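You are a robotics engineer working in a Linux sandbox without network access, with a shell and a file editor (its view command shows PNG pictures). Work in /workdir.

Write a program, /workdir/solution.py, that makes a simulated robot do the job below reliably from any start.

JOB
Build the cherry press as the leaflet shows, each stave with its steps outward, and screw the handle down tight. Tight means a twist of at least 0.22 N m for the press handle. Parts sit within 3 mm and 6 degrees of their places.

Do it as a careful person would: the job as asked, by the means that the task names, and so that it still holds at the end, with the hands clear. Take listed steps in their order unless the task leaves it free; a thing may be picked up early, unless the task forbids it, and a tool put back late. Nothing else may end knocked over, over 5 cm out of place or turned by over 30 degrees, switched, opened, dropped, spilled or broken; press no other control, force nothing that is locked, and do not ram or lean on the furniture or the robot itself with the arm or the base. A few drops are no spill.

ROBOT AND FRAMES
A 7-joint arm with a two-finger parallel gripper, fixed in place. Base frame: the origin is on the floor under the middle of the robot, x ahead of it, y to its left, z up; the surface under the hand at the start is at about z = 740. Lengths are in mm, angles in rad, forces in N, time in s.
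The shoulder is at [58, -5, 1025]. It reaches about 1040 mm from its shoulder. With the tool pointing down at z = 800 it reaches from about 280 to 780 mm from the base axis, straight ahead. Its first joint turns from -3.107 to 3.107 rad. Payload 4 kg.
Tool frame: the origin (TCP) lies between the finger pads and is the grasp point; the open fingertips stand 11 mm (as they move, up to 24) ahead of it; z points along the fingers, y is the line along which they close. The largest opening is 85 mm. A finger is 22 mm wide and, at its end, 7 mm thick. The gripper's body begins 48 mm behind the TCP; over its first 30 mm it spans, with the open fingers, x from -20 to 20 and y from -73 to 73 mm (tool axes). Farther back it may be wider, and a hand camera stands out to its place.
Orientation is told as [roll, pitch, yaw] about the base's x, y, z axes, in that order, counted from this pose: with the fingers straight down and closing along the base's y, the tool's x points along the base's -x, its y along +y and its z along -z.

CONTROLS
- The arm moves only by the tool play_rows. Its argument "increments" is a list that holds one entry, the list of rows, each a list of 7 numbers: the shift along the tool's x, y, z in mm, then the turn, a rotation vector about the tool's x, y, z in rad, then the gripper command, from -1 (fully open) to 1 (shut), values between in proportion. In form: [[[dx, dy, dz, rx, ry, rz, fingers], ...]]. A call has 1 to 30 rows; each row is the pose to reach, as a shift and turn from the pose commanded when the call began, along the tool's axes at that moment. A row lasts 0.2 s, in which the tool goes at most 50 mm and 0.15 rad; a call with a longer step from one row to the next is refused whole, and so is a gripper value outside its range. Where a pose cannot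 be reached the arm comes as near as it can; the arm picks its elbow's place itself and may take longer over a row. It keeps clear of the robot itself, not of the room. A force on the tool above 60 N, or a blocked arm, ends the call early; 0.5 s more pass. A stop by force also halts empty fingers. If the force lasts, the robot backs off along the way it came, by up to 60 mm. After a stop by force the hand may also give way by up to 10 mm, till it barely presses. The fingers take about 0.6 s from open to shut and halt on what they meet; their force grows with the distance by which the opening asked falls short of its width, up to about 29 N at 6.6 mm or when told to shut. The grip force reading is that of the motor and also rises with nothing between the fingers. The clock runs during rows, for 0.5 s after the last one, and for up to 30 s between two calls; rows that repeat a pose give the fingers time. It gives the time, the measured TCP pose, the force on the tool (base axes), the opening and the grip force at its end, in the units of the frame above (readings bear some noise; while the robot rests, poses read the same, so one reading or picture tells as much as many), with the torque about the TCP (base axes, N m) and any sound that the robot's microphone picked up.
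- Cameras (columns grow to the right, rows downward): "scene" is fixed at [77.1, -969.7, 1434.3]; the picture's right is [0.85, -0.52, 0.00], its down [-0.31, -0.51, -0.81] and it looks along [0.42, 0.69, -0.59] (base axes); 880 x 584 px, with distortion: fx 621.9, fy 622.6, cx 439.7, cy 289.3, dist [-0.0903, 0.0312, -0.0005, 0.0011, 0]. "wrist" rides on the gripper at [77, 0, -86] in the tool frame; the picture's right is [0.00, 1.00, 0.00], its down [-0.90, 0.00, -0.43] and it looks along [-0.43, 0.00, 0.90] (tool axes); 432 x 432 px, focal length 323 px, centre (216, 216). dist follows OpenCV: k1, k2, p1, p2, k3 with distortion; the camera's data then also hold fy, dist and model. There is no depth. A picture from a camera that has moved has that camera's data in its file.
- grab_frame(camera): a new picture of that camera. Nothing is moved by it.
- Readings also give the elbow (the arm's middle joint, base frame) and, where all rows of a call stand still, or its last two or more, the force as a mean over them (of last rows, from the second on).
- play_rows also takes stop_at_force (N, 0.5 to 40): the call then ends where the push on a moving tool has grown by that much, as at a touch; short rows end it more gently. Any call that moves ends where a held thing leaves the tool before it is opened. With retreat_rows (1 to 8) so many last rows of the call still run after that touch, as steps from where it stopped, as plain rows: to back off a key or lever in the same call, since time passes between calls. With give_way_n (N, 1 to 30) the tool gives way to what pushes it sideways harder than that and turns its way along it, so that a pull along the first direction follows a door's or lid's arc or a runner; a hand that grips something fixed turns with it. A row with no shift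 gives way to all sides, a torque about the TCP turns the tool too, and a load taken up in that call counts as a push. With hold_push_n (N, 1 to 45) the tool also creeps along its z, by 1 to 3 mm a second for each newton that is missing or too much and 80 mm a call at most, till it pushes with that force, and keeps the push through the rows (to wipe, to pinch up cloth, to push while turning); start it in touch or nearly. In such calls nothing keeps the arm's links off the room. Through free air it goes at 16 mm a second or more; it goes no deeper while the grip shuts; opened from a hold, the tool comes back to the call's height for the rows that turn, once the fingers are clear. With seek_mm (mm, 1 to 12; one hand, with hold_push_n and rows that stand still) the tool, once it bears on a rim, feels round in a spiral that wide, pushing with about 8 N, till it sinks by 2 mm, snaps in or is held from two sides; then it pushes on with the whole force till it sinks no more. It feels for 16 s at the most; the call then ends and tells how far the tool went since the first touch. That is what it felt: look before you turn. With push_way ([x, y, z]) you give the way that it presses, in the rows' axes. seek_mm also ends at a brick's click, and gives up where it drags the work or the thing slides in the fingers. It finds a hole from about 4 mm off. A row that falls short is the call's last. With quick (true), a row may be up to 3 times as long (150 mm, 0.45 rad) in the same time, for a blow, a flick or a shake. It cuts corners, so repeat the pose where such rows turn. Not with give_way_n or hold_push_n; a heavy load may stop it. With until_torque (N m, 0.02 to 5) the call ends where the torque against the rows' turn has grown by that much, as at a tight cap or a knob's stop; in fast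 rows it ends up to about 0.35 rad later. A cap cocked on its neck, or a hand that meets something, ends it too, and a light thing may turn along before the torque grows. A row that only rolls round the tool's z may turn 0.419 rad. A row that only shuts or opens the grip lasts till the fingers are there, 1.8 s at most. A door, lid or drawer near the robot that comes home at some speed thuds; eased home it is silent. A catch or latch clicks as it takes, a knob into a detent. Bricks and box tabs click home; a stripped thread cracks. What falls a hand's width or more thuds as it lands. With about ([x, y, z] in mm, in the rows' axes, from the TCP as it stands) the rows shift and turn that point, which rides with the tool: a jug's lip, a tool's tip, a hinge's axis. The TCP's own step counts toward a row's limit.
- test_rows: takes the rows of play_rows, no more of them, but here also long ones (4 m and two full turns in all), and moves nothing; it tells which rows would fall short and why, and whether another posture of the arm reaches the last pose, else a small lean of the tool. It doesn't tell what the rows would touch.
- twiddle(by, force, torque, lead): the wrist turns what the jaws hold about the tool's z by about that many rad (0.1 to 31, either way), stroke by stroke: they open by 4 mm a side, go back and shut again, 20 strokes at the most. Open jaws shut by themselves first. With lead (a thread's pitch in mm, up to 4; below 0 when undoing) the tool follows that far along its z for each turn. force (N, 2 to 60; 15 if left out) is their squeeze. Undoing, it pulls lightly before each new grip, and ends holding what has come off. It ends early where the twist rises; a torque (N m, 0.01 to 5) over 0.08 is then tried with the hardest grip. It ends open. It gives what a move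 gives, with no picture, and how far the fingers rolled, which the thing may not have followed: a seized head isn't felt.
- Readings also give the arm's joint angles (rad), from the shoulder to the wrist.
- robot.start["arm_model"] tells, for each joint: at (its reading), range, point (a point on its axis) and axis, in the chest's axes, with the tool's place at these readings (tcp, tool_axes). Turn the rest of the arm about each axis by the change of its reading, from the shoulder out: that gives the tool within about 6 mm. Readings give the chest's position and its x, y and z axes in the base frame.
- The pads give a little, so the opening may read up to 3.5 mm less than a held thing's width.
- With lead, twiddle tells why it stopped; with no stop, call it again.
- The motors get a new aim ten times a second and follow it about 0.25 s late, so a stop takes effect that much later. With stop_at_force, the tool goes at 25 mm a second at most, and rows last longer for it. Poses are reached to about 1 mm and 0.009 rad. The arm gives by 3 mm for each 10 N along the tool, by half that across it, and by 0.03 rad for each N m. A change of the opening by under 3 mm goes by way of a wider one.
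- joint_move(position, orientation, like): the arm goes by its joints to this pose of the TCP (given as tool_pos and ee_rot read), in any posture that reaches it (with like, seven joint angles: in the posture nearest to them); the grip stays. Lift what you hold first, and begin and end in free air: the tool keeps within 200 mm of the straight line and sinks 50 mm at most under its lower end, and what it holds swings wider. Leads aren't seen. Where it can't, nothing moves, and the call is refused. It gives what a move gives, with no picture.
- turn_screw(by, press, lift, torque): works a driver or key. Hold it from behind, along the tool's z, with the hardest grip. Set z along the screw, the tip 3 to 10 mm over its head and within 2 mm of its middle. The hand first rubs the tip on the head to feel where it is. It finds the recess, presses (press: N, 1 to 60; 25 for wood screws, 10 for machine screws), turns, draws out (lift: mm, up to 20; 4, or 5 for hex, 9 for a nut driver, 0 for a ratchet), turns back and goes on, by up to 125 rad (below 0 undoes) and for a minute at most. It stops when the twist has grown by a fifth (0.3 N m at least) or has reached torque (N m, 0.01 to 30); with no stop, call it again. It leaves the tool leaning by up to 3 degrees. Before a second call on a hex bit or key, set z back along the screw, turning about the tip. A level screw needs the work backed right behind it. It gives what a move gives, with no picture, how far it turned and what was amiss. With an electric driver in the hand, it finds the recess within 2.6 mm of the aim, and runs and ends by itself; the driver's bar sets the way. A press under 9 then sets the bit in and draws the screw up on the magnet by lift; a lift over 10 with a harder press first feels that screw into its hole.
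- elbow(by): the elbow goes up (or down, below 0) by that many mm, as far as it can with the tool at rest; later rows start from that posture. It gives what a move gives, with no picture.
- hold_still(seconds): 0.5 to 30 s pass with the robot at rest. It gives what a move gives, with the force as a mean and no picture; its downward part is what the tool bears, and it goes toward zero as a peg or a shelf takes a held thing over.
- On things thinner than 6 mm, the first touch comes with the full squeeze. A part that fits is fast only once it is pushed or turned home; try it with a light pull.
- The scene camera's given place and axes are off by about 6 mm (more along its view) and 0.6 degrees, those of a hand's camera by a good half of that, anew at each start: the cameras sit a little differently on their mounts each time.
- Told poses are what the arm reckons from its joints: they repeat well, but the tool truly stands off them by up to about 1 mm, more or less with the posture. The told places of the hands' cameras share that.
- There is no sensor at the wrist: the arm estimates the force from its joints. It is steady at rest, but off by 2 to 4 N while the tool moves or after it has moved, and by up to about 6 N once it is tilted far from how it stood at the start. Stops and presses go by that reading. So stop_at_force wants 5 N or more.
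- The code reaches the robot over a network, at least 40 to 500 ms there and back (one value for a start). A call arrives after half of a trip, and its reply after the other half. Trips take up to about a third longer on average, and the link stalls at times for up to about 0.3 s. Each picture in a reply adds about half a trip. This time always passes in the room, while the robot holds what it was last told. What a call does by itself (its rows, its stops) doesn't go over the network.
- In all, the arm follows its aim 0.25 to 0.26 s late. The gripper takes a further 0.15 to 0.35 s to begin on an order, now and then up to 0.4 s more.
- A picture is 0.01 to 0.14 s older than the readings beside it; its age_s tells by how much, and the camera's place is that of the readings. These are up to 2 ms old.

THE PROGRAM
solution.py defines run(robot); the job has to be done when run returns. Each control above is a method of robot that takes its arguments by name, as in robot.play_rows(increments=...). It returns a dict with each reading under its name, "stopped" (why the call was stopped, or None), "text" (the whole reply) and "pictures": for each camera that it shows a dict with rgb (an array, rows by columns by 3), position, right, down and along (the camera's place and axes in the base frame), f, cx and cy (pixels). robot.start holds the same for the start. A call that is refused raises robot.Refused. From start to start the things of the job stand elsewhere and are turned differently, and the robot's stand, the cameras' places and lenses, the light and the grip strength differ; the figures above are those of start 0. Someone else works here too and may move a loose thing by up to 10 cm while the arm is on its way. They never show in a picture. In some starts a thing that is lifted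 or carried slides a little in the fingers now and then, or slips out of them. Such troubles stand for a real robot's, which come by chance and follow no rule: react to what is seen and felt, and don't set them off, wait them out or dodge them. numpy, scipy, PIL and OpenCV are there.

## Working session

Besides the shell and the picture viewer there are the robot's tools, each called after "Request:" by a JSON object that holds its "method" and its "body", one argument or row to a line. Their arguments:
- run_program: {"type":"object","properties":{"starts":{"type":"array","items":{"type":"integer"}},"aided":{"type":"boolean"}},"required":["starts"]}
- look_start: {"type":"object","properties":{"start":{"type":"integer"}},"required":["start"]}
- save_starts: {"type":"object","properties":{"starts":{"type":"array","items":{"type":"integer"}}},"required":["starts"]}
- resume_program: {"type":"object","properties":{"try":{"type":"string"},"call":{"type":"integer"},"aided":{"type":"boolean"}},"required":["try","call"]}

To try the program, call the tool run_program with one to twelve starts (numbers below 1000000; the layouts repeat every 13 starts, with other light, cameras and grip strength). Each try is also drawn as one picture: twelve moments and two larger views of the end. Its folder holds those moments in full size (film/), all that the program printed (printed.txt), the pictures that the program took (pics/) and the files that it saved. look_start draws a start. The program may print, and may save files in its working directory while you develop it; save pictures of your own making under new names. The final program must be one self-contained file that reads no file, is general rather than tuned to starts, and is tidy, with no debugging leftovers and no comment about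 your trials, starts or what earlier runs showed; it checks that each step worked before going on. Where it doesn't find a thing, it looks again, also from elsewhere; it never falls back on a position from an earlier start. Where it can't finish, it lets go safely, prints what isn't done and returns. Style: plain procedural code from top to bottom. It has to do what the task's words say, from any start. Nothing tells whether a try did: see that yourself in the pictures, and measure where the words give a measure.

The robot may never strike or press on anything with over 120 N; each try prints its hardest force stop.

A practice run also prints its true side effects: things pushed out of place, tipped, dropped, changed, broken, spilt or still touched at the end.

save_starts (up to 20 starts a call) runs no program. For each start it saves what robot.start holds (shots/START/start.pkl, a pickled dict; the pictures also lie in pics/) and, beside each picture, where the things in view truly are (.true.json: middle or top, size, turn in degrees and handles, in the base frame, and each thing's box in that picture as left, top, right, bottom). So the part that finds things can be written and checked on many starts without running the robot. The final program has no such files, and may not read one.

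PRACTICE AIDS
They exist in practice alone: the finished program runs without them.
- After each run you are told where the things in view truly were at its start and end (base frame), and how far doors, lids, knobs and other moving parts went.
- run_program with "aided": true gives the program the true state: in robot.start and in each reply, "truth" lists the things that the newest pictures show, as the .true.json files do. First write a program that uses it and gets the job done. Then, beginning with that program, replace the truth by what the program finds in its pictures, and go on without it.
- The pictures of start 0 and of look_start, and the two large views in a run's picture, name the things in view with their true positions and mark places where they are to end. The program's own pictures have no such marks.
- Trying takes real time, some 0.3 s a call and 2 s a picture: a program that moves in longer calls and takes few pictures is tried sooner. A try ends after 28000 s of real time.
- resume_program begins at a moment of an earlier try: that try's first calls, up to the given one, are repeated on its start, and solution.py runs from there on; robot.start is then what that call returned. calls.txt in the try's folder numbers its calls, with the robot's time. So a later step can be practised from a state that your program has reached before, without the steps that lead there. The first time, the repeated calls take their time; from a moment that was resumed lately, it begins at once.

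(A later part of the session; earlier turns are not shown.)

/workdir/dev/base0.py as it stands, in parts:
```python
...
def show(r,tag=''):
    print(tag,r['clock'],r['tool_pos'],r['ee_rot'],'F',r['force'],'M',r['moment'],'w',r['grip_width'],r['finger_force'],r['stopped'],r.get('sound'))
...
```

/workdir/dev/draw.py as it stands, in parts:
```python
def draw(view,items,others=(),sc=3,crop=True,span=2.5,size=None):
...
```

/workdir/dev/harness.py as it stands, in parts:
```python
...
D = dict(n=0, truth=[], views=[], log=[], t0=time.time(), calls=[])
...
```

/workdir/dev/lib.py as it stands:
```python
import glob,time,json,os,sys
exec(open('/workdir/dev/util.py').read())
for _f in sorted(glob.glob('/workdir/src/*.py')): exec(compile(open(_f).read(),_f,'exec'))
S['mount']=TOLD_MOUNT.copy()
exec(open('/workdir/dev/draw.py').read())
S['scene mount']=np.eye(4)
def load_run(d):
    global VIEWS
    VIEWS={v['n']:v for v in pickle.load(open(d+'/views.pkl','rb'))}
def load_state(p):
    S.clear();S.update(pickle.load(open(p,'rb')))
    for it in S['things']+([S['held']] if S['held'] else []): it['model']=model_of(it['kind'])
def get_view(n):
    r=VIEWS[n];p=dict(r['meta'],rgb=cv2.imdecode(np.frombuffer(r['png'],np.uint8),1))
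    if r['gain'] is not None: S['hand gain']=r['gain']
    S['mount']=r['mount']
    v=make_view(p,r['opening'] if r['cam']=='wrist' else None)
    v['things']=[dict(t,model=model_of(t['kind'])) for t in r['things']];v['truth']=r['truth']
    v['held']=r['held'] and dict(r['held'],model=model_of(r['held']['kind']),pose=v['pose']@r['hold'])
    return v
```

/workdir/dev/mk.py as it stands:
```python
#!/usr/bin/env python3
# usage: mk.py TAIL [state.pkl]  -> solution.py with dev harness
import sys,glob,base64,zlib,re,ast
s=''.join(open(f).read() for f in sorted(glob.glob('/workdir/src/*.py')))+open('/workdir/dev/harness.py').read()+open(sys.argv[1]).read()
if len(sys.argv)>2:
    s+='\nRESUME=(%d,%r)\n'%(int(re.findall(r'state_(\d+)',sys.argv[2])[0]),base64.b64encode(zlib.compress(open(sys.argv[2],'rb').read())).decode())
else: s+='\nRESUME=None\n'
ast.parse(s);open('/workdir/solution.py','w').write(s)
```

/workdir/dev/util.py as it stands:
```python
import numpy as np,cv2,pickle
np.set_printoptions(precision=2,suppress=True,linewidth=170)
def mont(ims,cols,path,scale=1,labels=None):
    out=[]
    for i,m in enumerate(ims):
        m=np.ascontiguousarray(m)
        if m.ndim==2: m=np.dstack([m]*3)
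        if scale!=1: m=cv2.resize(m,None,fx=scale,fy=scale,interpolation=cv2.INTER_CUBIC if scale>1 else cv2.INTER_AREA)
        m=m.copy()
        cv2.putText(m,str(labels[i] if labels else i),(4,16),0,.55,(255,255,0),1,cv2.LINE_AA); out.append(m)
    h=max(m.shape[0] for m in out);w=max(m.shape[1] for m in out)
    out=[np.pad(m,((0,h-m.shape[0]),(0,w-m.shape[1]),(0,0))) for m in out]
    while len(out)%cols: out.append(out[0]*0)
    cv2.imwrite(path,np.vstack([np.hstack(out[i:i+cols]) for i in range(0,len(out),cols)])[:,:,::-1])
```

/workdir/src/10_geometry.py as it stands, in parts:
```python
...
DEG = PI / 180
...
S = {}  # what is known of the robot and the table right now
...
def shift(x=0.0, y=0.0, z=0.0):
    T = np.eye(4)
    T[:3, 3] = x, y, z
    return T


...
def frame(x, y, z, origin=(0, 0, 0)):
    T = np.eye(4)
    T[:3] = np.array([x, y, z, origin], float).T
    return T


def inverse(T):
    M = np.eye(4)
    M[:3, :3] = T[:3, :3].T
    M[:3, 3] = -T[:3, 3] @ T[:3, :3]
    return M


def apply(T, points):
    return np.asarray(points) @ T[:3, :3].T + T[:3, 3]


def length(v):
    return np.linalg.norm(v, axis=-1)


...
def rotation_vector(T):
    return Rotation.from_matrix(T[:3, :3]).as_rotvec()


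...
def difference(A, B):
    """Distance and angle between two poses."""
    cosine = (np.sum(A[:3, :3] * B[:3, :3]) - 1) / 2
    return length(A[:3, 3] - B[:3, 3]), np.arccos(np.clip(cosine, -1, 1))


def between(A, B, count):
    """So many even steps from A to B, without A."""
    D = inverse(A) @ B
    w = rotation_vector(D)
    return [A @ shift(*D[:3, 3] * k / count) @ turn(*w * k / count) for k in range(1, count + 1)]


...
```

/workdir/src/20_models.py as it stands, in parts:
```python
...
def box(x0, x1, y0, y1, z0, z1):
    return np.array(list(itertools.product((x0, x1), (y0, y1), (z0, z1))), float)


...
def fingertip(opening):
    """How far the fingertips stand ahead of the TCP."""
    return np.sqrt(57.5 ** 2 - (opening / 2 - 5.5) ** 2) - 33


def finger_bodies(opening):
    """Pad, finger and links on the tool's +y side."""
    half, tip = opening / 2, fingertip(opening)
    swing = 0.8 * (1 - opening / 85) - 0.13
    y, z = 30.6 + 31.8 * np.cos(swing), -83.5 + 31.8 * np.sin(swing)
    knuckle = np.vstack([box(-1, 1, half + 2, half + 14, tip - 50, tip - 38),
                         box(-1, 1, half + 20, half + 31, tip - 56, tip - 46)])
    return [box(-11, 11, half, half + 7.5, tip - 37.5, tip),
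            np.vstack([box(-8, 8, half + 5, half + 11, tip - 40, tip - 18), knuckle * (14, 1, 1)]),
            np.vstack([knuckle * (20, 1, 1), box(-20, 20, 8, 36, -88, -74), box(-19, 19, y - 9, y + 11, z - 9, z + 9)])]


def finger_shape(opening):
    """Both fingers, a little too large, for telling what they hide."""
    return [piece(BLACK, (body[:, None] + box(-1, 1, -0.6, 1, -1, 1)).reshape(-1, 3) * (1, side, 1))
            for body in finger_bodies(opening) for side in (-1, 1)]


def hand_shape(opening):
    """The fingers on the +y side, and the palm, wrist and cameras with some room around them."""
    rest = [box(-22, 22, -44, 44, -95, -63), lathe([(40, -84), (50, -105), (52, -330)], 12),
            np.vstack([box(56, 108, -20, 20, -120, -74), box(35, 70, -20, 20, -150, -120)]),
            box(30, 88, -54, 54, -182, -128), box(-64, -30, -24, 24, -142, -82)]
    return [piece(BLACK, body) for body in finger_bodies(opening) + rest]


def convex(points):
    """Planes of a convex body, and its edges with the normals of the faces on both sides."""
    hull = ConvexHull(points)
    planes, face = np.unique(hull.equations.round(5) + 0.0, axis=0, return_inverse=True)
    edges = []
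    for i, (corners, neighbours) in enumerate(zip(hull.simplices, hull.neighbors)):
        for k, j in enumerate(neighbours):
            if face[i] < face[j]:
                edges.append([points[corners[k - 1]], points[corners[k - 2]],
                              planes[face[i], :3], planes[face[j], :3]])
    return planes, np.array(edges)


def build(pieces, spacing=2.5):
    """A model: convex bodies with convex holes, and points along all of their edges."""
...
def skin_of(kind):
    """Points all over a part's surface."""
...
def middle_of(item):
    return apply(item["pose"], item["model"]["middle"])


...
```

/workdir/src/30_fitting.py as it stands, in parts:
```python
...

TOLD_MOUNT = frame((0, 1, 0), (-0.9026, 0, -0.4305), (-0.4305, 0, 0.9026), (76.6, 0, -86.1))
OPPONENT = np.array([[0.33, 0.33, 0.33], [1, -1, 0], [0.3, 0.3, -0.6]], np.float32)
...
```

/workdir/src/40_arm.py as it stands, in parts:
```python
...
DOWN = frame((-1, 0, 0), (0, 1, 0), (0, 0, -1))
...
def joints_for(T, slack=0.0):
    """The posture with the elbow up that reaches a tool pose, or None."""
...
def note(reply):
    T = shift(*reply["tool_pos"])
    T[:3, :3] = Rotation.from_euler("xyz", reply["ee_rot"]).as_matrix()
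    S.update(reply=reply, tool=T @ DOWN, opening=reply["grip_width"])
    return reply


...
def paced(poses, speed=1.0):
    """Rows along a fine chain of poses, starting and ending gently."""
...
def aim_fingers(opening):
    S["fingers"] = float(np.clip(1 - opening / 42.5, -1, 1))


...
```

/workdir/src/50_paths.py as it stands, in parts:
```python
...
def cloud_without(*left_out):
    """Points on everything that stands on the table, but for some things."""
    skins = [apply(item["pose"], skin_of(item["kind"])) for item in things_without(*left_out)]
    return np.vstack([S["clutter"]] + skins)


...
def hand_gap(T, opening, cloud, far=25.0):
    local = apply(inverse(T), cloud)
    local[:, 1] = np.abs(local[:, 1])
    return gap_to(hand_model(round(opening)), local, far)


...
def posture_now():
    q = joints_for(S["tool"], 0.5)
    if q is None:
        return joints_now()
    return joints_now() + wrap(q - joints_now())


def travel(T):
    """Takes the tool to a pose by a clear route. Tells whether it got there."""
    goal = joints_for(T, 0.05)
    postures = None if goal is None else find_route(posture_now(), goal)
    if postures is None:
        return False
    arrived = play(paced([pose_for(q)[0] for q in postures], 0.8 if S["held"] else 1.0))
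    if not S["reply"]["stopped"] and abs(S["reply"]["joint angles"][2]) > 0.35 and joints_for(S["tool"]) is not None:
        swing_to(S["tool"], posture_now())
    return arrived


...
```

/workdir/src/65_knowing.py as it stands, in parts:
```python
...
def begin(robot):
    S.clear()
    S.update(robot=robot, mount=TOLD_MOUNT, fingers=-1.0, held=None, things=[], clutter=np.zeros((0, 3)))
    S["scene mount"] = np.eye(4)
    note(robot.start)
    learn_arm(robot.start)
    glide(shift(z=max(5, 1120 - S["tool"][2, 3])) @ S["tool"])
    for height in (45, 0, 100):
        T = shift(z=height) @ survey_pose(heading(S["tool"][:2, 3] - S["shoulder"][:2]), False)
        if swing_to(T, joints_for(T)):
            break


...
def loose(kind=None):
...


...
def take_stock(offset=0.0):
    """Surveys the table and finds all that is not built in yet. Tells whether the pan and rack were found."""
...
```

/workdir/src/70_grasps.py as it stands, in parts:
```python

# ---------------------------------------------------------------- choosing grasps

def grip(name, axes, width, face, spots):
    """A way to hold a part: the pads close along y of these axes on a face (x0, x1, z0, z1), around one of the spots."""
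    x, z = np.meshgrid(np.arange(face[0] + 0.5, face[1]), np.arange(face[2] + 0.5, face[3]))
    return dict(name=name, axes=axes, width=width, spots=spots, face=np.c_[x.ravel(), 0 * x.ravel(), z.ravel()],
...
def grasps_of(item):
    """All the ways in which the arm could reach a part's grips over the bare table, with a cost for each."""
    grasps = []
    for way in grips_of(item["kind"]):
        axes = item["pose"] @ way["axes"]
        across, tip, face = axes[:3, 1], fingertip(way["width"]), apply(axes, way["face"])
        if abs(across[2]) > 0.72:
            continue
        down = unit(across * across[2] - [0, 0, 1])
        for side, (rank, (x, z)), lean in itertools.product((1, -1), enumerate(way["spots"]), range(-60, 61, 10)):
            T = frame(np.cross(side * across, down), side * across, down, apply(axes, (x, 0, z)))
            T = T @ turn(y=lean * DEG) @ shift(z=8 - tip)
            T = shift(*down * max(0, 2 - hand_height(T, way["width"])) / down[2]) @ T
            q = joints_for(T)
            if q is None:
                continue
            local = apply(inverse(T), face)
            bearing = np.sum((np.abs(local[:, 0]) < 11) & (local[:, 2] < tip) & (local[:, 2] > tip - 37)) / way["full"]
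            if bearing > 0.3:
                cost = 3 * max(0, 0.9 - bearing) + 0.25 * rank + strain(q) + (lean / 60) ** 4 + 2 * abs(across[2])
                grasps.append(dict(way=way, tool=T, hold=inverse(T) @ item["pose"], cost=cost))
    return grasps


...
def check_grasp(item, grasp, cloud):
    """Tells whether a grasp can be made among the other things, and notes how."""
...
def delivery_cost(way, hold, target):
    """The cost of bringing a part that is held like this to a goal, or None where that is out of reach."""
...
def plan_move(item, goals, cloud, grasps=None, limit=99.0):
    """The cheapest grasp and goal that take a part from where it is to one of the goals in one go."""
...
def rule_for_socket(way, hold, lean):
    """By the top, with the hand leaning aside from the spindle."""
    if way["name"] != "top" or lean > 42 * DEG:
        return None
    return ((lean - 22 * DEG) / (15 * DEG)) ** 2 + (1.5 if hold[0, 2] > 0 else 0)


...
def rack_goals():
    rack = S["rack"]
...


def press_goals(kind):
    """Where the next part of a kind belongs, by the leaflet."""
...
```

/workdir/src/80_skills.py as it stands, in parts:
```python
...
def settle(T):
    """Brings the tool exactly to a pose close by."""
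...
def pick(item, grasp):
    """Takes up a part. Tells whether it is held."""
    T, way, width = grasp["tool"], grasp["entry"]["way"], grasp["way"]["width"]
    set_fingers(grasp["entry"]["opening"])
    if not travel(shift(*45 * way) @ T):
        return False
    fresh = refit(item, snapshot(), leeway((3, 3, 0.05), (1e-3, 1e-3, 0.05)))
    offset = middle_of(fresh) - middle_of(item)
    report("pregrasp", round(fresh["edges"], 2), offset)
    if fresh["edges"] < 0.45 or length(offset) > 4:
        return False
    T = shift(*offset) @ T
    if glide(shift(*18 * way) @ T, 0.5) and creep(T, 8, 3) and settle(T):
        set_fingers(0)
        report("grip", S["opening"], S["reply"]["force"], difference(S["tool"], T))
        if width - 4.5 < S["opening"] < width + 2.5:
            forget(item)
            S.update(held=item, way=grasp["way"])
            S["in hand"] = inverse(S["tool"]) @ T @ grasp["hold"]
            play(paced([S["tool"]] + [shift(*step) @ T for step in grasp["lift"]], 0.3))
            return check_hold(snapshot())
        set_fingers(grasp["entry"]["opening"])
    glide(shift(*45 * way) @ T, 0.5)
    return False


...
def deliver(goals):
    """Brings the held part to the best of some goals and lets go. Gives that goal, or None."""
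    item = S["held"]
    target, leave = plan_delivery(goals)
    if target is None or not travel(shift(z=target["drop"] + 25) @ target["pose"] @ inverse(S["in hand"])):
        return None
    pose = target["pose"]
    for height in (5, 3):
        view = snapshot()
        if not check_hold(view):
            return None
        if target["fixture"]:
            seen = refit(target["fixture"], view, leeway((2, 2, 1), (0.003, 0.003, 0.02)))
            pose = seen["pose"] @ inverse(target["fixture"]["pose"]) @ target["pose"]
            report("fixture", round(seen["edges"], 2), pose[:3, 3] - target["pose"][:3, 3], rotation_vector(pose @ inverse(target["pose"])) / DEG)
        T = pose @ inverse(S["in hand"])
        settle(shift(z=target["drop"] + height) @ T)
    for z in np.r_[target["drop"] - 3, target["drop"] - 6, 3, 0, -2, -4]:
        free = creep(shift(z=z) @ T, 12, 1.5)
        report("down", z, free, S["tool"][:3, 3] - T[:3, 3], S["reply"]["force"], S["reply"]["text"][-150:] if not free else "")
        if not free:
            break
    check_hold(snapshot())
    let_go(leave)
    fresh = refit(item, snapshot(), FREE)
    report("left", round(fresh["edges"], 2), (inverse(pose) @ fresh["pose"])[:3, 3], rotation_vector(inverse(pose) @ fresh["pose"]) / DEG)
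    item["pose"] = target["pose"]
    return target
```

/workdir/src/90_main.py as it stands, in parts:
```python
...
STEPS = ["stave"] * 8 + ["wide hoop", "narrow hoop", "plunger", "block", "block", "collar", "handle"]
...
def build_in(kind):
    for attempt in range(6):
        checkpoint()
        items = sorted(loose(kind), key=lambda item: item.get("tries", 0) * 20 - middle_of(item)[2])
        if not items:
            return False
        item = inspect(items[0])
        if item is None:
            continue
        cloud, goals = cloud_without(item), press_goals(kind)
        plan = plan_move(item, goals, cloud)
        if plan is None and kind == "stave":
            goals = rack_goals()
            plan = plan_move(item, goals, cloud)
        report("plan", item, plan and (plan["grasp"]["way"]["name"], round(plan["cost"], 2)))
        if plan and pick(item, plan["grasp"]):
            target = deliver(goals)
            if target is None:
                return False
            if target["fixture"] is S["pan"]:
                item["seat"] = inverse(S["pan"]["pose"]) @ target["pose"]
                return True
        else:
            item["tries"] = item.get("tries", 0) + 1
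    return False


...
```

View /workdir/v/a.png

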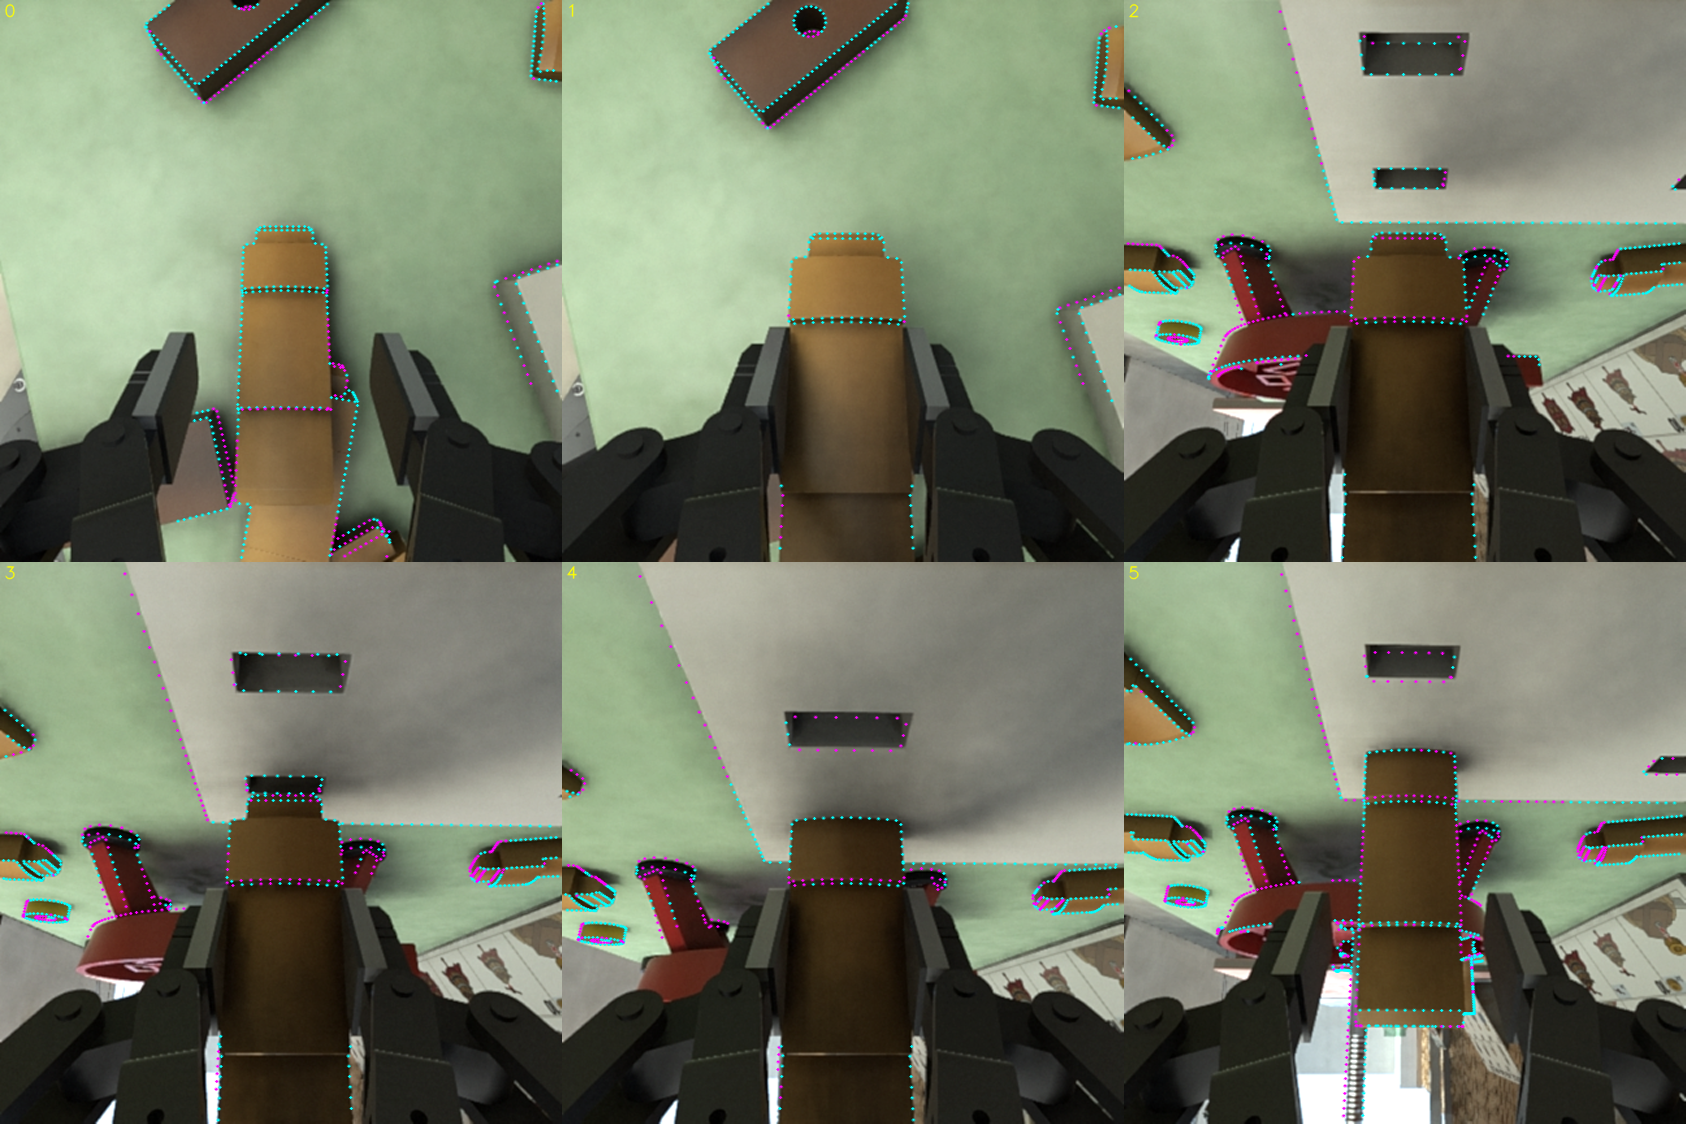

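```bash
cd /workdir && cat > /tmp/a.py <<'EOF'
exec(open('/workdir/dev/lib.py').read())
d='runs/007_start0';load_run(d);load_state(d+'/state_0081.pkl')
C=pickle.load(open(d+'/calls.pkl','rb'))
Ms=[]
for n,name,kw,out in C:
    if name=='grab_frame':
        if kw['camera']=='wrist':
            m=VIEWS[n]['meta'];M=inverse(S['tool'])@frame(m['right'],m['down'],m['along'],m['position']);Ms.append(M)
    else: note(out)
np.set_printoptions(precision=4);print(np.mean(Ms,0),np.std(Ms,0)[:3,2:])
for k in range(4):
    st=pickle.load(open(f'shots/{k}/start.pkl','rb'));note(st);m=st['pictures']['wrist'];print((inverse(S['tool'])@frame(m['right'],m['down'],m['along'],m['position']))[:3,2:].T.ravel())
np.set_printoptions(precision=2)
load_state(d+'/state_0081.pkl')
item=S['things'][-1];cloud=cloud_without(item)
G=[g for g in grasps_of(item) if g['way']['name']=='top'];print(len(G))
own=apply(item['pose'],skin_of('stave'))
for g in G[:13]:
    print(round(g['cost'],2),g['hold'][:3,2],hand_gap(g['tool'],10,own,5),check_grasp(item,g,cloud),[(c:=delivery_cost(g['way'],g['hold'],t)) and (round(c,1),round(float(hand_gap(t['pose']@inverse(g['hold']),10,cloud)),1)) for t in press_goals('stave')])
EOF
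python3 /tmp/a.py | sed 's/np.float64//g'
```

```text
[[  0.0011  -0.9027  -0.4303  77.0273]
 [  1.       0.001    0.0004  -0.0712]
 [  0.0001  -0.4303   0.9027 -86.1166]
 [  0.       0.       0.       1.    ]] [[0.0008 0.2455]
 [0.001  0.2299]
 [0.0004 0.2598]]
[ -0.4286   0.0007   0.9035  76.7282   0.2    -85.9536]
[ -0.4306  -0.0009   0.9026  76.9      0.2    -86.    ]
[ -0.431    0.0007   0.9024  77.1      0.3    -86.1   ]
[ -0.4307  -0.0011   0.9025  76.7008  -0.3466 -85.7   ]
18
0.83 [-0.5  -0.   -0.87] 0.0 False [((0.3), 3.2), ((0.9), 3.2), ((0.3), 3.2), None]
0.01 [-0.34 -0.   -0.94] 0.0 True [((0.0), -3.1), ((0.0), -3.1), ((0.0), -3.1), ((0.1), -3.1)]
0.0 [-0.17 -0.   -0.98] 0.0 True [((0.6), -6.1), ((0.7), -6.1), ((0.6), -6.0), ((0.6), -6.1)]
0.0 [-0. -0. -1.] 0.0 True [((2.2), -6.8), ((2.4), -6.7), ((2.1), -6.4), ((2.1), -6.7)]
0.0 [ 0.17 -0.   -0.98] 0.0 True [((2.1), -6.1), ((2.7), -6.0), ((2.1), -5.7), ((2.1), -6.0)]
0.45 [ 0.34 -0.   -0.94] 0.0 True [((1.5), -3.1), ((2.4), -3.1), ((1.5), -3.1), ((1.6), -3.1)]
0.99 [-0.5  -0.   -0.87] 0.0 False [((0.3), 1.6), ((0.9), 1.6), ((0.3), 1.6), None]
0.26 [-0.34 -0.   -0.94] 0.0 True [((0.0), -3.9), ((0.0), -4.5), ((0.0), -3.8), ((0.1), -3.9)]
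0.25 [-0.17 -0.   -0.98] 0.0 True [((0.6), -6.5), ((0.7), -6.5), ((0.6), -6.3), ((0.6), -6.5)]
0.25 [-0. -0. -1.] 0.0 True [((2.2), -6.8), ((2.4), -6.7), ((2.1), -6.4), ((2.1), -6.7)]
0.25 [ 0.17 -0.   -0.98] 0.0 True [((2.1), -5.8), ((2.7), -5.3), ((2.1), -5.3), ((2.1), -5.3)]
0.72 [ 0.34 -0.   -0.94] 0.0 True [((1.5), -0.8), ((2.5), -0.8), ((1.5), -0.6), ((1.6), -0.8)]
1.45 [-0.5  -0.   -0.87] 0.0 False [((0.3), 5.4), ((0.9), 5.4), ((0.3), 5.4), None]
```

```bash
cd /workdir && cat > /tmp/a.py <<'EOF'
exec(open('/workdir/dev/lib.py').read())
d='runs/007_start0'
load_state(d+'/state_0081.pkl')
item=S['things'][-1];cloud=cloud_without(item)
G=[g for g in grasps_of(item) if g['way']['name']=='top'];print(len(G))
for g in G[:6]:
    T=g['tool'];print(joints_for(T),hand_gap(T,10,cloud),[joints_for(shift(z=z)@T,1)[4] for z in (20,45,60)])
EOF
python3 /tmp/a.py | sed 's/np.float64//g'; python3 -c "
import pickle;s=pickle.load(open('shots/0/start.pkl','rb'));print(s['arm_model']['range'])"; python3 - <<'EOF'
import cv2
im=cv2.imread('/workdir/runs/007_start0/film.png');print(im.shape)
EOF
ls runs/007_start0/film
```

```text
18
[-0.01  1.21  0.52  0.03  1.93  0.06] 25.0 [(1.9809373762406726), (2.04752006619124), (2.092639161391353)]
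[-0.01  1.    0.9   0.02  1.59  0.06] 25.0 [(1.632396923809671), (1.6916226665308836), (1.7290490405048022)]
[-0.02  0.85  1.18  0.01  1.28  0.06] 25.0 [(1.3305798522093037), (1.3906097261859451), (1.4278630176690958)]
[-0.03  0.72  1.43  0.    0.99  0.07] 25.0 [(1.0388883439427818), (1.1016497281931785), (1.1401940535097703)]
[-0.04  0.62  1.65 -0.02  0.69  0.1 ] 25.0 [(0.7443750255328627), (0.81118928126849), (0.8519207832547002)]
[-0.05  0.55  1.86 -0.08  0.38  0.16] 25.0 [(0.43836590132202974), (0.5105100360057581), (0.5542727015106612)]
[[-3.05433, 3.05433], [-2.19911, 2.19911], [-3.05433, 3.05433], [0.03491, 2.53073], [-3.05433, 3.05433], [-2.04204, 2.04204], [-3.05433, 3.05433]]
(1000, 1280, 3)
00_0s.png
01_22s.png
02_80s.png
03_106s.png
04_143s.png
05_187s.png
06_221s.png
07_275s.png
08_344s.png
09_429s.png
10_532s.png
11_652s.png
```

```bash
cd /workdir && python3 - <<'EOF'
import re
def sub(path, a, b):
    s=open(path).read(); assert s.count(a)==1,(path,a,s.count(a)); open(path,'w').write(s.replace(a,b))
open('dev/ed.py','w').write('''import glob
def sub(a,b):
    hits=[f for f in glob.glob('/workdir/src/*.py') if a in open(f).read()]
    assert len(hits)==1 and open(hits[0]).read().count(a)==1,(a,hits)
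    s=open(hits[0]).read();open(hits[0],'w').write(s.replace(a,b))
def put(code):
    """replace top-level functions by name; unknown ones go in after the one before"""
    import re,ast
    prev=None
    lines=code.split('\\n')
    for node in ast.parse(code).body:
        text='\\n'.join(lines[min([node.lineno]+[d.lineno for d in node.decorator_list])-1:node.end_lineno])
        hit=locate(node.name)
        if hit: f,a,b,L=hit;L[a:b]=[text]
        else: f,a,b,L=locate(prev);L[b:b]=['','',text]
        open(f,'w').write('\\n'.join(L));prev=node.name
def locate(name):
    import ast
    for f in glob.glob('/workdir/src/*.py'):
        s=open(f).read()
        for n in ast.parse(s).body:
            if isinstance(n,ast.FunctionDef) and n.name==name: return f,min([n.lineno]+[d.lineno for d in n.decorator_list])-1,n.end_lineno,s.split('\\n')
def drop(name):
    f,a,b,L=locate(name);L[a:b+2]=[];open(f,'w').write('\\n'.join(L))
''')
exec(open('dev/ed.py').read())
sub("(76.6, 0, -86.1)","(77, 0, -86.1)")
put('''
def finger_bodies(opening):
    """Pad, finger, inner link and outer links on the tool's +y side."""
    half, tip = opening / 2, fingertip(opening)
    swing = 0.8 * (1 - opening / 85) - 0.13
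    y, z = 30.6 + 31.8 * np.cos(swing), -83.5 + 31.8 * np.sin(swing)
    inner, outer = box(-1, 1, half + 2, half + 14, tip - 50, tip - 38), box(-1, 1, half + 20, half + 31, tip - 56, tip - 46)
    knuckle = np.vstack([inner, outer]) * (14, 1, 1)
    return [box(-11, 11, half, half + 7.5, tip - 37.5, tip),
            np.vstack([box(-8, 8, half + 5, half + 11, tip - 40, tip - 18), knuckle]),
            np.vstack([inner * (20, 1, 1), box(-20, 20, 7, 21, -85, -71)]),
            np.vstack([knuckle, box(-14, 14, 8, 38, -90, -76), box(-14, 14, y - 9, y + 10, z - 8, z + 10)])]

def play(poses, **options):
    """Takes the tool through poses, one to a row. Tells whether it got to the end unhindered."""
    for first in range(0, len(poses), 30):
        steps = [inverse(S["aim"]) @ T for T in poses[first:first + 30]]
        rows = [[*map(float, D[:3, 3]), *map(float, rotation_vector(D)), S["fingers"]] for D in steps]
        reply = note(S["robot"].play_rows(increments=[rows], **options))
        S["aim"] = poses[first + len(rows) - 1]
        gap, angle = difference(S["tool"], S["aim"])
        if reply["stopped"] or gap > 3 + 0.6 * length(reply["force"]) or angle > 0.03 + 0.05 * length(reply["moment"]):
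            S["aim"] = S["tool"]
            return False
    return True

def glide(T, speed=1.0, **options):
    """A straight move of the tool."""
    return play(paced([S["aim"], T], speed), **options)

def set_fingers(opening):
    aim_fingers(opening)
    play([S["aim"]] * 2)

def swing_to(T, q):
    """Goes to a pose by the joints, with the elbow up."""
    angles = Rotation.from_matrix((T @ DOWN)[:3, :3]).as_euler("xyz")
    try:
        note(S["robot"].joint_move(position=T[:3, 3].tolist(), orientation=angles.tolist(),
                                   like=np.insert(q, 2, 0).tolist()))
    except S["robot"].Refused:
        return False
    arrived = not S["reply"]["stopped"] and difference(S["tool"], T)[0] < 3
    S["aim"] = T if arrived else S["tool"]
    return arrived

def creep(T, force, step=2.0):
    """Moves slowly to a pose, or till the push has grown by that force. Tells whether the way was free."""
    gap, angle = difference(S["aim"], T)
    return play(between(S["aim"], T, int(max(gap / step, angle / 0.05)) + 1), stop_at_force=force)

def let_go(leave):
    item = S["held"]
    play([S["tool"]])
    item["pose"] = S["tool"] @ S["in hand"]
    set_fingers(leave["opening"])
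    S["things"].append(item)
    S["held"] = None
    glide(shift(*45 * leave["way"]) @ S["aim"], 0.4)
''')
drop('settle')
sub(" and settle(T):",":")
sub('settle(shift(z=target["drop"] + height) @ T)','glide(shift(z=target["drop"] + height) @ T, 0.4)')
sub('swing_to(S["tool"], posture_now())','swing_to(S["aim"], posture_now())')
sub('''    note(robot.start)
''','''    note(robot.start)
    S["aim"] = S["tool"]
''')
sub("range(-60, 61, 10)):","LEANS):")
sub('''# ---------------------------------------------------------------- choosing grasps
''','''# ---------------------------------------------------------------- choosing grasps

LEANS = (-60, -50, -40, -32, -25, -20, -10, 0, 10, 20, 25, 32, 40, 50, 60)

''')
sub("((lean - 22 * DEG) / (15 * DEG))","((lean - 26 * DEG) / (12 * DEG))")
sub('''    for z in np.r_[target["drop"] - 3, target["drop"] - 6, 3, 0, -2, -4]:
        free = creep(shift(z=z) @ T, 12, 1.5)''','''    for z in np.r_[target["drop"] - 4, np.arange(target["drop"] - 12, 8, -12), 3, 0, -2, -5, -8, -11]:
        free = creep(shift(z=z) @ T, 12, 2.5)
        if S["reply"]["force"][2] > (20 if item["kind"] == "stave" and target["fixture"] is S["pan"] else 7):
            free = False''')
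sub(''', S["reply"]["text"][-150:] if not free else "")''',''', S["reply"]["moment"])''')
EOF
cat > dev/t1.py <<'EOF'
def dev_main(robot):
    first=abs(robot.start['tool_pos'][0]-458.5)<1
    begin(robot); take_stock()
    for kind in STEPS[:2] if first else STEPS[10:14]:
        if not build_in(kind): break
EOF
sed -i 's/for attempt in range(6):/for attempt in range(2):/' src/90_main.py
cat > /tmp/a.py <<'EOF'
exec(open('/workdir/dev/lib.py').read())
d='runs/007_start0'
load_state(d+'/state_0081.pkl')
for item in loose():
    t=time.time();cloud=cloud_without(item);p=plan_move(item,press_goals(item['kind']),cloud);w='press'
    if not p and item['kind']=='stave': p=plan_move(item,rack_goals(),cloud);w='rack'
    print(item['kind'],middle_of(item).round(),w,p and (p['grasp']['way']['name'],round(p['cost'],2),p['grasp']['hold'][:3,2]),round(time.time()-t,1))
EOF
python3 /tmp/a.py | sed 's/np.float64//g'
```

```text
plunger [ 723. -581.  790.] press ('stem', (2.07), array([ 0.53,  0.  , -0.85])) 0.2
wide hoop [ 433. -475.  748.] press ('lug', (0.12), array([-0.34, -0.  , -0.94])) 0.2
narrow hoop [ 645. -380.  748.] press ('lug', (0.15), array([ 0.34,  0.  , -0.94])) 0.1
handle [ 553. -670.  756.] press None 0.1
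block [491. 317. 748.] press ('width', (0.23), array([ 0.,  0., -1.])) 0.1
block [387. 131. 748.] press ('width', (0.39), array([-0.17, -0.  , -0.98])) 0.0
stave [664. 248. 749.] rack ('width', (1.81), array([-0.85, -0.  , -0.53])) 0.2
stave [771. -98. 749.] rack None 0.0
stave [ 423. -117.  749.] rack None 0.0
stave [484.  34. 749.] rack ('width', (1.83), array([-0.85, -0.  , -0.53])) 0.2
stave [829.  86. 757.] rack ('width', (0.72), array([-0.81, -0.  , -0.58])) 0.3
stave [782.  83. 749.] rack None 0.0
stave [454. 109. 747.] rack ('width', (3.82), array([ 0.89,  0.  , -0.45])) 0.4
collar [ 410. -259.  746.] press ('rim', (0.37), array([ 0.,  0., -1.])) 0.5
stave [601. -11. 801.] press ('top', (0.83), array([-0.42, -0.  , -0.91])) 0.2
```

```bash
cd /workdir && dev/mk.py dev/t1.py
```

```text
(no output)
```

Request:
{"method": "run_program", "body": {
  "starts": [0,13],
  "aided": true
}}

```text
start 0: the program ran to its end; ended at 284 s after 141 calls; force stops 0; side effects: none; picture: runs/008_start0/film.png
truly, at the start (base frame, mm): cherry press pan middle [592.0, -177.0, 844.0], turned 87.0 degrees; oak stave middle [455.0, 108.0, 747.0], turned 154.0 degrees; oak stave middle [771.0, -98.0, 749.0], turned 105.0 degrees; oak stave middle [783.0, 82.0, 749.0], turned 43.0 degrees; oak stave middle [485.0, 33.0, 749.0], turned 13.0 degrees; oak stave middle [466.0, 166.0, 763.0], turned -16.0 degrees; oak stave middle [665.0, 247.0, 749.0], turned -113.0 degrees; oak stave middle [830.0, 86.0, 757.0], turned -59.0 degrees; oak stave middle [423.0, -117.0, 749.0], turned -93.0 degrees; wide hoop middle [433.0, -476.0, 748.0], turned 70.0 degrees; narrow hoop middle [645.0, -380.0, 748.0], turned -90.0 degrees; pressing plunger middle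 [724.0, -582.0, 790.0], turned -76.0 degrees; spacer block middle [387.0, 131.0, 748.0], turned 178.0 degrees; spacer block middle [492.0, 317.0, 748.0], turned -156.0 degrees; thrust collar middle [411.0, -260.0, 746.0], turned -64.0 degrees; press handle middle [553.0, -671.0, 756.0], turned 128.0 degrees
truly, at the end (base frame, mm): cherry press pan middle [592.0, -177.0, 844.0], turned 87.0 degrees; oak stave middle [613.0, -65.0, 791.0], turned 178.0 degrees; oak stave middle [771.0, -98.0, 749.0], turned 105.0 degrees; oak stave middle [783.0, 82.0, 749.0], turned 43.0 degrees; oak stave middle [485.0, 33.0, 749.0], turned 13.0 degrees; oak stave middle [635.0, -179.0, 845.0], turned -93.0 degrees; oak stave middle [665.0, 247.0, 749.0], turned -113.0 degrees; oak stave middle [602.0, -10.0, 800.0], turned 2.0 degrees; oak stave middle [423.0, -117.0, 749.0], turned -93.0 degrees; wide hoop middle [433.0, -476.0, 748.0], turned 70.0 degrees; narrow hoop middle [645.0, -380.0, 748.0], turned -90.0 degrees; pressing plunger middle [724.0, -582.0, 790.0], turned -76.0 degrees; spacer block middle [387.0, 131.0, 748.0], turned 178.0 degrees; spacer block middle [492.0, 317.0, 748.0], turned -156.0 degrees; thrust collar middle [411.0, -260.0, 746.0], turned -64.0 degrees; press handle middle [553.0, -671.0, 756.0], turned 128.0 degrees
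calls 141 real 334 cpu 75

start 13: the program ran to its end; ended at 307 s after 181 calls; force stops 0; side effects: none; picture: runs/008_start13/film.png
truly, at the start (base frame, mm): cherry press pan middle [592.0, -177.0, 844.0], turned 87.0 degrees; oak stave middle [455.0, 108.0, 747.0], turned 154.0 degrees; oak stave middle [771.0, -98.0, 749.0], turned 105.0 degrees; oak stave middle [783.0, 82.0, 749.0], turned 43.0 degrees; oak stave middle [485.0, 33.0, 749.0], turned 13.0 degrees; oak stave middle [466.0, 166.0, 763.0], turned -16.0 degrees; oak stave middle [665.0, 247.0, 749.0], turned -113.0 degrees; oak stave middle [830.0, 86.0, 757.0], turned -59.0 degrees; oak stave middle [423.0, -117.0, 749.0], turned -93.0 degrees; wide hoop middle [433.0, -476.0, 748.0], turned 70.0 degrees; narrow hoop middle [645.0, -380.0, 748.0], turned -90.0 degrees; pressing plunger middle [724.0, -582.0, 790.0], turned -76.0 degrees; spacer block middle [387.0, 131.0, 748.0], turned 178.0 degrees; spacer block middle [492.0, 317.0, 748.0], turned -156.0 degrees; thrust collar middle [411.0, -260.0, 746.0], turned -64.0 degrees; press handle middle [553.0, -671.0, 756.0], turned 128.0 degrees
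truly, at the end (base frame, mm): cherry press pan middle [592.0, -177.0, 844.0], turned 87.0 degrees; oak stave middle [455.0, 108.0, 747.0], turned 154.0 degrees; oak stave middle [771.0, -98.0, 749.0], turned 105.0 degrees; oak stave middle [783.0, 82.0, 749.0], turned 43.0 degrees; oak stave middle [485.0, 33.0, 749.0], turned 13.0 degrees; oak stave middle [466.0, 166.0, 763.0], turned -16.0 degrees; oak stave middle [665.0, 247.0, 749.0], turned -113.0 degrees; oak stave middle [830.0, 86.0, 757.0], turned -59.0 degrees; oak stave middle [423.0, -117.0, 749.0], turned -93.0 degrees; wide hoop middle [433.0, -476.0, 748.0], turned 70.0 degrees; narrow hoop middle [645.0, -380.0, 748.0], turned -90.0 degrees; pressing plunger middle [577.0, -176.0, 840.0], turned 8.0 degrees; spacer block middle [577.0, -176.0, 898.0], turned 87.0 degrees; spacer block middle [578.0, -177.0, 914.0], turned 177.0 degrees; thrust collar middle [577.0, -176.0, 928.0], turned -33.0 degrees; press handle middle [553.0, -671.0, 756.0], turned 128.0 degrees
calls 181 real 366 cpu 52
```

```bash
cd /workdir; for d in $(ls -d runs/* | tail -2); do echo $d; tail -n +18 $d/log.txt | cut -c1-150; done
```

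```text
runs/008_start0
81 plan stave e0.65 at[601. -10. 800.] d[ 0.4 -0.2  0.2] tilt 0/0 (top 0.84)
84 pregrasp 0.74 [-0.7  0.3 -0. ]
87 grip 9.9 [-1.2, 2.1, -0.9] (0.0817 0.00406)
89 hold 0.63 [-0.3  0.1 -0.5] [-0.8  0.4 -1.2] 9.9
91 hold 0.55 [ 0.7 -0.3  0.1] [0.6 0.6 0.5] 9.9
91 fixture 0.74 [-0.2 -0.3  0.5] [-0.2  0.1  0.2]
93 hold 0.51 [ 0.6 -0.2 -0.7] [ 0.7 -1.1  0.8] 9.9
93 fixture 0.72 [-0.2 -0.7  0.6] [-0.1  0.1  0.1]
95 down 7 True [ 0.2 -0.1  6.5] [-0.8, -0.6, 0.2] [0.0, -0.08, 0.01]
96 down 3 True [ 0.6 -0.2  2.6] [-1.4, -0.6, -0.3] [0.07, -0.18, 0.05]
97 down 0 True [ 0.3 -0.2  0.2] [0.0, 0.3, -0.7] [-0.06, 0.05, 0.09]
98 down -2 True [ 0.2 -0.4 -0.3] [-1.9, 0.1, 2.8] [0.06, -0.07, 0.03]
99 down -5 True [ 0.3 -0.4 -0.3] [-2.6, 1.5, 7.1] [-0.06, 0.04, 0.02]
100 down -8 True [ 0.5 -0.5 -0.3] [-4.1, 0.5, 10.5] [0.18, 0.04, -0.03]
101 down -11 True [ 0.7 -0.3 -0.1] [-5.0, 0.0, 15.1] [0.37, -0.07, -0.11]
102 hold 0.56 [ 0.1  0.1 -0.4] [-0.1 -0.7  0.1] 9.9
106 left 0.55 [-1.7  0.4 -0.3] [ 0.5  1.3 -0.5]
106 == checkpoint clock 217 real 257 cpu 60
113 == checkpoint clock 238 real 283 cpu 71
118 plan stave e0.81 at[829.  86. 757.] d[-0.7  0.  -0.4] tilt 79/79 (width 0.66)
121 pregrasp 0.87 [ 0.2 -0.5  0. ]
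124 grip 34 [-0.7, 1.4, 0.3] (0.473 0.00242)
126 hold 0.93 [-0.   0.   0.4] [-0.3  0.9  0.1] 34
128 hold 0.58 [ 0.2  0.1 -0.4] [-0.2  0.1 -0.5] 34
128 fixture 0.8 [ 0.4 -0.3 -0. ] [-0. -0.  0.]
130 hold 0.68 [-0.2  0.1  0.3] [ 0.2 -0.5  0.3] 34
130 fixture 0.84 [0.6 0.2 0.1] [ 0.  0. -0.]
132 down 7 True [0.  0.2 6.9] [1.0, 0.4, 0.8] [0.05, 0.33, -0.41]
133 down 3 True [-0.1  0.1  2.9] [-0.9, 1.2, -1.1] [-0.25, 0.16, -0.18]
134 down 0 True [0.  0.2 0.2] [0.3, 0.2, 0.1] [-0.14, 0.31, -0.28]
135 down -2 True [0.1 0.2 0.2] [-0.8, -0.6, 3.8] [-0.03, 0.36, -0.25]
136 down -5 False [0.2 0.3 0.1] [-1.0, -0.5, 9.6] [0.01, 0.56, -0.33]
137 hold 0.7 [0. 0. 0.] [-0.  -0.2 -0.1] 34
141 left 0.65 [ 0.5 -0.5 -0.1] [-0.8 -0.1 -0. ]
141 == checkpoint clock 284 real 334 cpu 75
runs/008_start13
73 down 60 True [-0.1 -0.1 59.8] [0.3, 0.2, -1.1] [0.18, 0.14, -0.04]
74 down 48 True [ 0.5 -0.1 48.3] [0.7, -0.2, -0.4] [0.16, 0.1, -0.2]
75 down 36 True [-0.3  0.2 35.9] [0.9, 1.0, -1.0] [0.1, 0.05, -0.03]
76 down 24 True [-0.2  0.1 24. ] [0.1, 0.9, -0.4] [0.03, 0.07, -0.16]
77 down 12 True [-0.1  0.7 12.2] [0.1, 1.0, -0.7] [0.06, -0.09, -0.18]
78 down 3 True [-0.2 -0.3  2.9] [0.6, 0.8, -1.1] [0.14, 0.03, 0.01]
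79 down 0 True [-0.3  0.2 -0.1] [-0.4, -0.2, -1.4] [0.2, -0.2, 0.0]
80 down -2 True [ 0.   0.2 -1.1] [0.5, 0.5, -0.6] [0.14, -0.05, 0.02]
81 down -5 True [-0.1  0.1 -1.2] [-0.6, 0.9, 4.3] [0.21, -0.05, -0.03]
82 down -8 False [-0.1  0.1 -1.2] [-2.1, 1.0, 9.3] [0.28, 0.0, 0.0]
83 hold 0.85 [ 1.1  0.2 -0.8] [-0.1 -0.7  0.3] 37.6
87 left 0.87 [0.4 1.3 0.7] [ 3.4  0.7 -0.8]
87 == checkpoint clock 176 real 202 cpu 44
91 plan block e0.77 at[386. 131. 748.] d[-1.1  0.4  0. ] tilt 0/0 (width 0.39)
95 pregrasp 0.87 [-0.2 -0.1 -0. ]
98 grip 36 [0.2, -0.2, 0.5] (0.304 0.00301)
100 hold 0.88 [-0.3 -0.1  0.9] [-0.4 -0.5 -0.1] 36
103 hold 0.85 [ 0.2 -0.1  0.1] [0.5 0.3 0. ] 36
103 fixture 0.79 [0.3 0.2 0.2] [-0.1  0.1  0.1]
105 hold 0.85 [ 0.1  0.  -0. ] [-0.1  0.  -0. ] 36
105 fixture 0.78 [ 0.5 -0.4  0.5] [-0.   0.2  0.1]
107 down 52 True [-0.  -0.  52.2] [0.2, 0.8, 0.1] [0.08, -0.15, -0.05]
108 down 44 True [ 0.1  0.1 43.6] [-0.6, -0.4, -0.1] [0.19, -0.24, -0.08]
109 down 32 True [ 0.7 -0.  31.8] [-0.1, -0.4, 1.6] [0.17, -0.11, -0.05]
110 down 20 True [-0.4  0.1 20.2] [-0.5, -0.4, 0.4] [0.11, -0.12, -0.08]
111 down 3 True [ 0.1 -0.1  2.9] [-0.7, 0.3, -0.2] [-0.02, -0.06, -0.05]
112 down 0 True [0.4 0.1 0.5] [-0.5, 0.2, 0.3] [-0.02, -0.13, -0.06]
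113 down -2 True [ 0.3  0.1 -1.7] [-1.1, 0.2, -0.5] [0.03, -0.15, -0.09]
114 down -5 True [ 0.3  0.1 -3.1] [-1.1, 0.5, 3.5] [0.03, -0.02, -0.04]
115 down -8 False [ 0.4 -0.  -3.1] [-2.5, 1.1, 8.4] [0.04, 0.03, -0.04]
116 hold 0.81 [-0.1  0.   0.2] [-0.3 -0.1  0. ] 36
120 left 0.89 [-0.9 -1.  -3.5] [-0.5  0.4 -0.1]
120 == checkpoint clock 226 real 263 cpu 47
124 plan block e0.91 at[490. 317. 747.] d[-1.8 -0.2 -0.7] tilt 0/0 (width 0.18)
128 pregrasp 0.9 [-0.1 -0.2  0. ]
131 grip 36 [0.0, -0.9, 0.8] (0.598 0.00469)
133 hold 0.91 [-0.   0.2  0.7] [ 0.1 -0.5  0. ] 36
135 hold 0.8 [-0.1 -0.1 -0.1] [ 0.7 -0.   0.1] 36
135 fixture 0.84 [ 0.5 -0.   0. ] [-0.  -0.1  0.1]
137 hold 0.8 [ 0.3 -0.  -0.3] [-0.4  0.3 -0.1] 36
137 fixture 0.84 [ 0.3 -0.2  0.1] [-0. -0.  0.]
139 down 36 True [-0.   0.1 36.1] [-0.6, 1.2, 1.3] [-0.13, -0.18, 0.08]
140 down 28 True [-0.2  0.1 27.6] [-1.0, -1.0, 2.0] [0.17, -0.31, 0.04]
141 down 16 True [-0.2  0.1 15.9] [0.2, -0.6, 0.1] [0.22, 0.08, -0.09]
142 down 3 True [-0.   0.4  2.9] [-0.6, 0.5, 0.5] [0.22, -0.14, -0.08]
143 down 0 True [-0.1  0.6 -0.3] [-0.8, 1.8, -0.3] [-0.04, -0.17, 0.02]
144 down -2 True [-0.1  0.4 -2.1] [0.4, 1.3, -1.1] [0.06, -0.03, -0.01]
145 down -5 True [-0.   0.4 -2.4] [-0.3, 1.0, 3.1] [0.15, 0.03, -0.02]
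146 down -8 False [ 0.1  0.3 -2.4] [-1.2, 1.7, 8.1] [0.09, 0.13, -0.06]
147 hold 0.82 [-0.1  0.1  0.2] [-0.  -0.1  0. ] 36
151 left 0.91 [-0.9 -0.3 -3.1] [ 0.4 -0.3  0.2]
151 == checkpoint clock 268 real 320 cpu 49
155 plan collar e0.85 at[ 410. -259.  746.] d[-1.3  1.2 -0. ] tilt 0/0 (rim 0.37)
159 pregrasp 0.83 [-0.   0.1  0. ]
162 grip 32.5 [1.3, -0.8, 0.7] (0.298 0.00361)
164 hold 0.92 [ 0.2 -0.3 -0. ] [-0.2 -1.3 -0. ] 32.5
166 hold 0.92 [ 0.1 -0.  -0. ] [0.  0.1 0. ] 32.5
166 fixture 0.81 [ 0.6 -0.3  0.4] [ 0.1 -0.1  0.1]
168 hold 0.92 [ 0.2 -0.  -0.2] [0.1 0.2 0. ] 32.5
168 fixture 0.8 [ 0.2 -0.2  0.1] [ 0. -0.  0.]
170 down 20 True [ 0.1 -0.1 19.8] [-0.4, 0.3, 0.7] [0.02, -0.12, -0.04]
171 down 12 True [-0.1  0.2 11.8] [1.0, 0.6, -0.1] [-0.18, -0.03, 0.01]
172 down 3 True [0.3 0.1 3.2] [-0.2, 0.4, -0.7] [0.02, -0.11, 0.0]
173 down 0 True [ 0.1 -0.2 -0.2] [0.0, 0.5, -0.2] [0.07, -0.13, 0.08]
174 down -2 True [ 0.3 -0.1 -1.1] [-0.7, 0.7, 1.5] [0.09, -0.14, 0.05]
175 down -5 True [ 0.5 -0.1 -1.4] [-0.9, 1.0, 6.9] [0.07, 0.01, 0.08]
176 down -8 False [ 0.6 -0.1 -1.5] [-2.5, 1.2, 10.1] [0.08, -0.1, 0.11]
177 hold 0.82 [ 0.4  0.1 -0.6] [-0.9 -1.2 -0. ] 32.5
181 left 0.86 [-0.4 -0.4 -0.2] [ 2.1  1.7 -4.1]
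181 == checkpoint clock 307 real 366 cpu 51
```

```bash
cd /workdir && head -17 runs/008_start0/log.txt | cut -c1-130; cat > dev/show.py <<'EOF'
# show.py RUN n n n ... [-raw] [-s scale]
exec(open('/workdir/dev/lib.py').read())
a=sys.argv[1:];d=glob.glob('runs/'+a[0])[0];raw='-raw' in a;sc=float(a[a.index('-s')+1]) if '-s' in a else 1
ns=[int(x) for x in a[1:a.index('-s') if '-s' in a else None] if x.isdigit()]
load_run(d);load_state(sorted(glob.glob(d+'/state_*'))[-1])
ims=[];ns=[min(VIEWS,key=lambda k:abs(k-n)) for n in ns]
for n in ns:
    v=get_view(n); its=v['things']+([v['held']] if v['held'] else [])
    ims.append(draw(v,[] if raw else its,crop=False,sc=sc))
mont(ims,min(len(ims),3 if len(ims) in(5,6,9) else 4),'v/a.png',labels=ns)
EOF
python3 dev/show.py 008_start0 54 59 62 72 77 93 102 106 -raw -s 0.8
```

```text
46 == checkpoint clock 113 real 118 cpu 34
51 plan stave e0.76 at[466. 167. 764.] d[0.3 0.6 0.7] tilt 70/70 (width 0.63)
54 pregrasp 0.7 [-0.5 -0.4 -0. ]
57 grip 34 [-1.2, -0.1, -0.7] (0.47 0.00292)
59 hold 0.84 [ 2.9 -0.4  3.9] [ 0.9  2.5 -0.7] 34
62 hold 0.61 [-0.1 -0.   0.4] [-0.5  0.4 -0.2] 34
62 fixture 0.94 [0.4 0.5 0. ] [-0.  0.  0.]
64 hold 0.53 [ 0.   0.1 -0.1] [-0.5  0.2 -0.3] 34
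64 fixture 0.88 [0.6 0.7 0.5] [ 0.1  0.1 -0.1]
66 down 7 True [-0.6  0.1  6.4] [-1.3, 1.1, -0.4] [-0.11, 0.07, 0.08]
67 down 3 True [-0.2 -0.3  3. ] [-0.5, -0.8, -0.9] [0.19, 0.09, 0.08]
68 down 0 True [-0.1 -0.2  0.1] [0.4, 0.5, -0.1] [0.14, 0.18, -0.1]
69 down -2 True [-0.  -0.2 -0.4] [-1.0, 0.2, 3.2] [0.08, 0.18, -0.03]
70 down -5 False [-0.  -0.3 -0.7] [-2.2, 0.4, 7.4] [0.04, 0.24, -0.04]
71 hold 0.64 [0.1 0.  0.1] [ 0.3 -0.8  0.3] 34
75 left 0.7 [ 0.  -0.5 -0.6] [-0.6 -0.2  0.2]
75 == checkpoint clock 155 real 176 cpu 39
```

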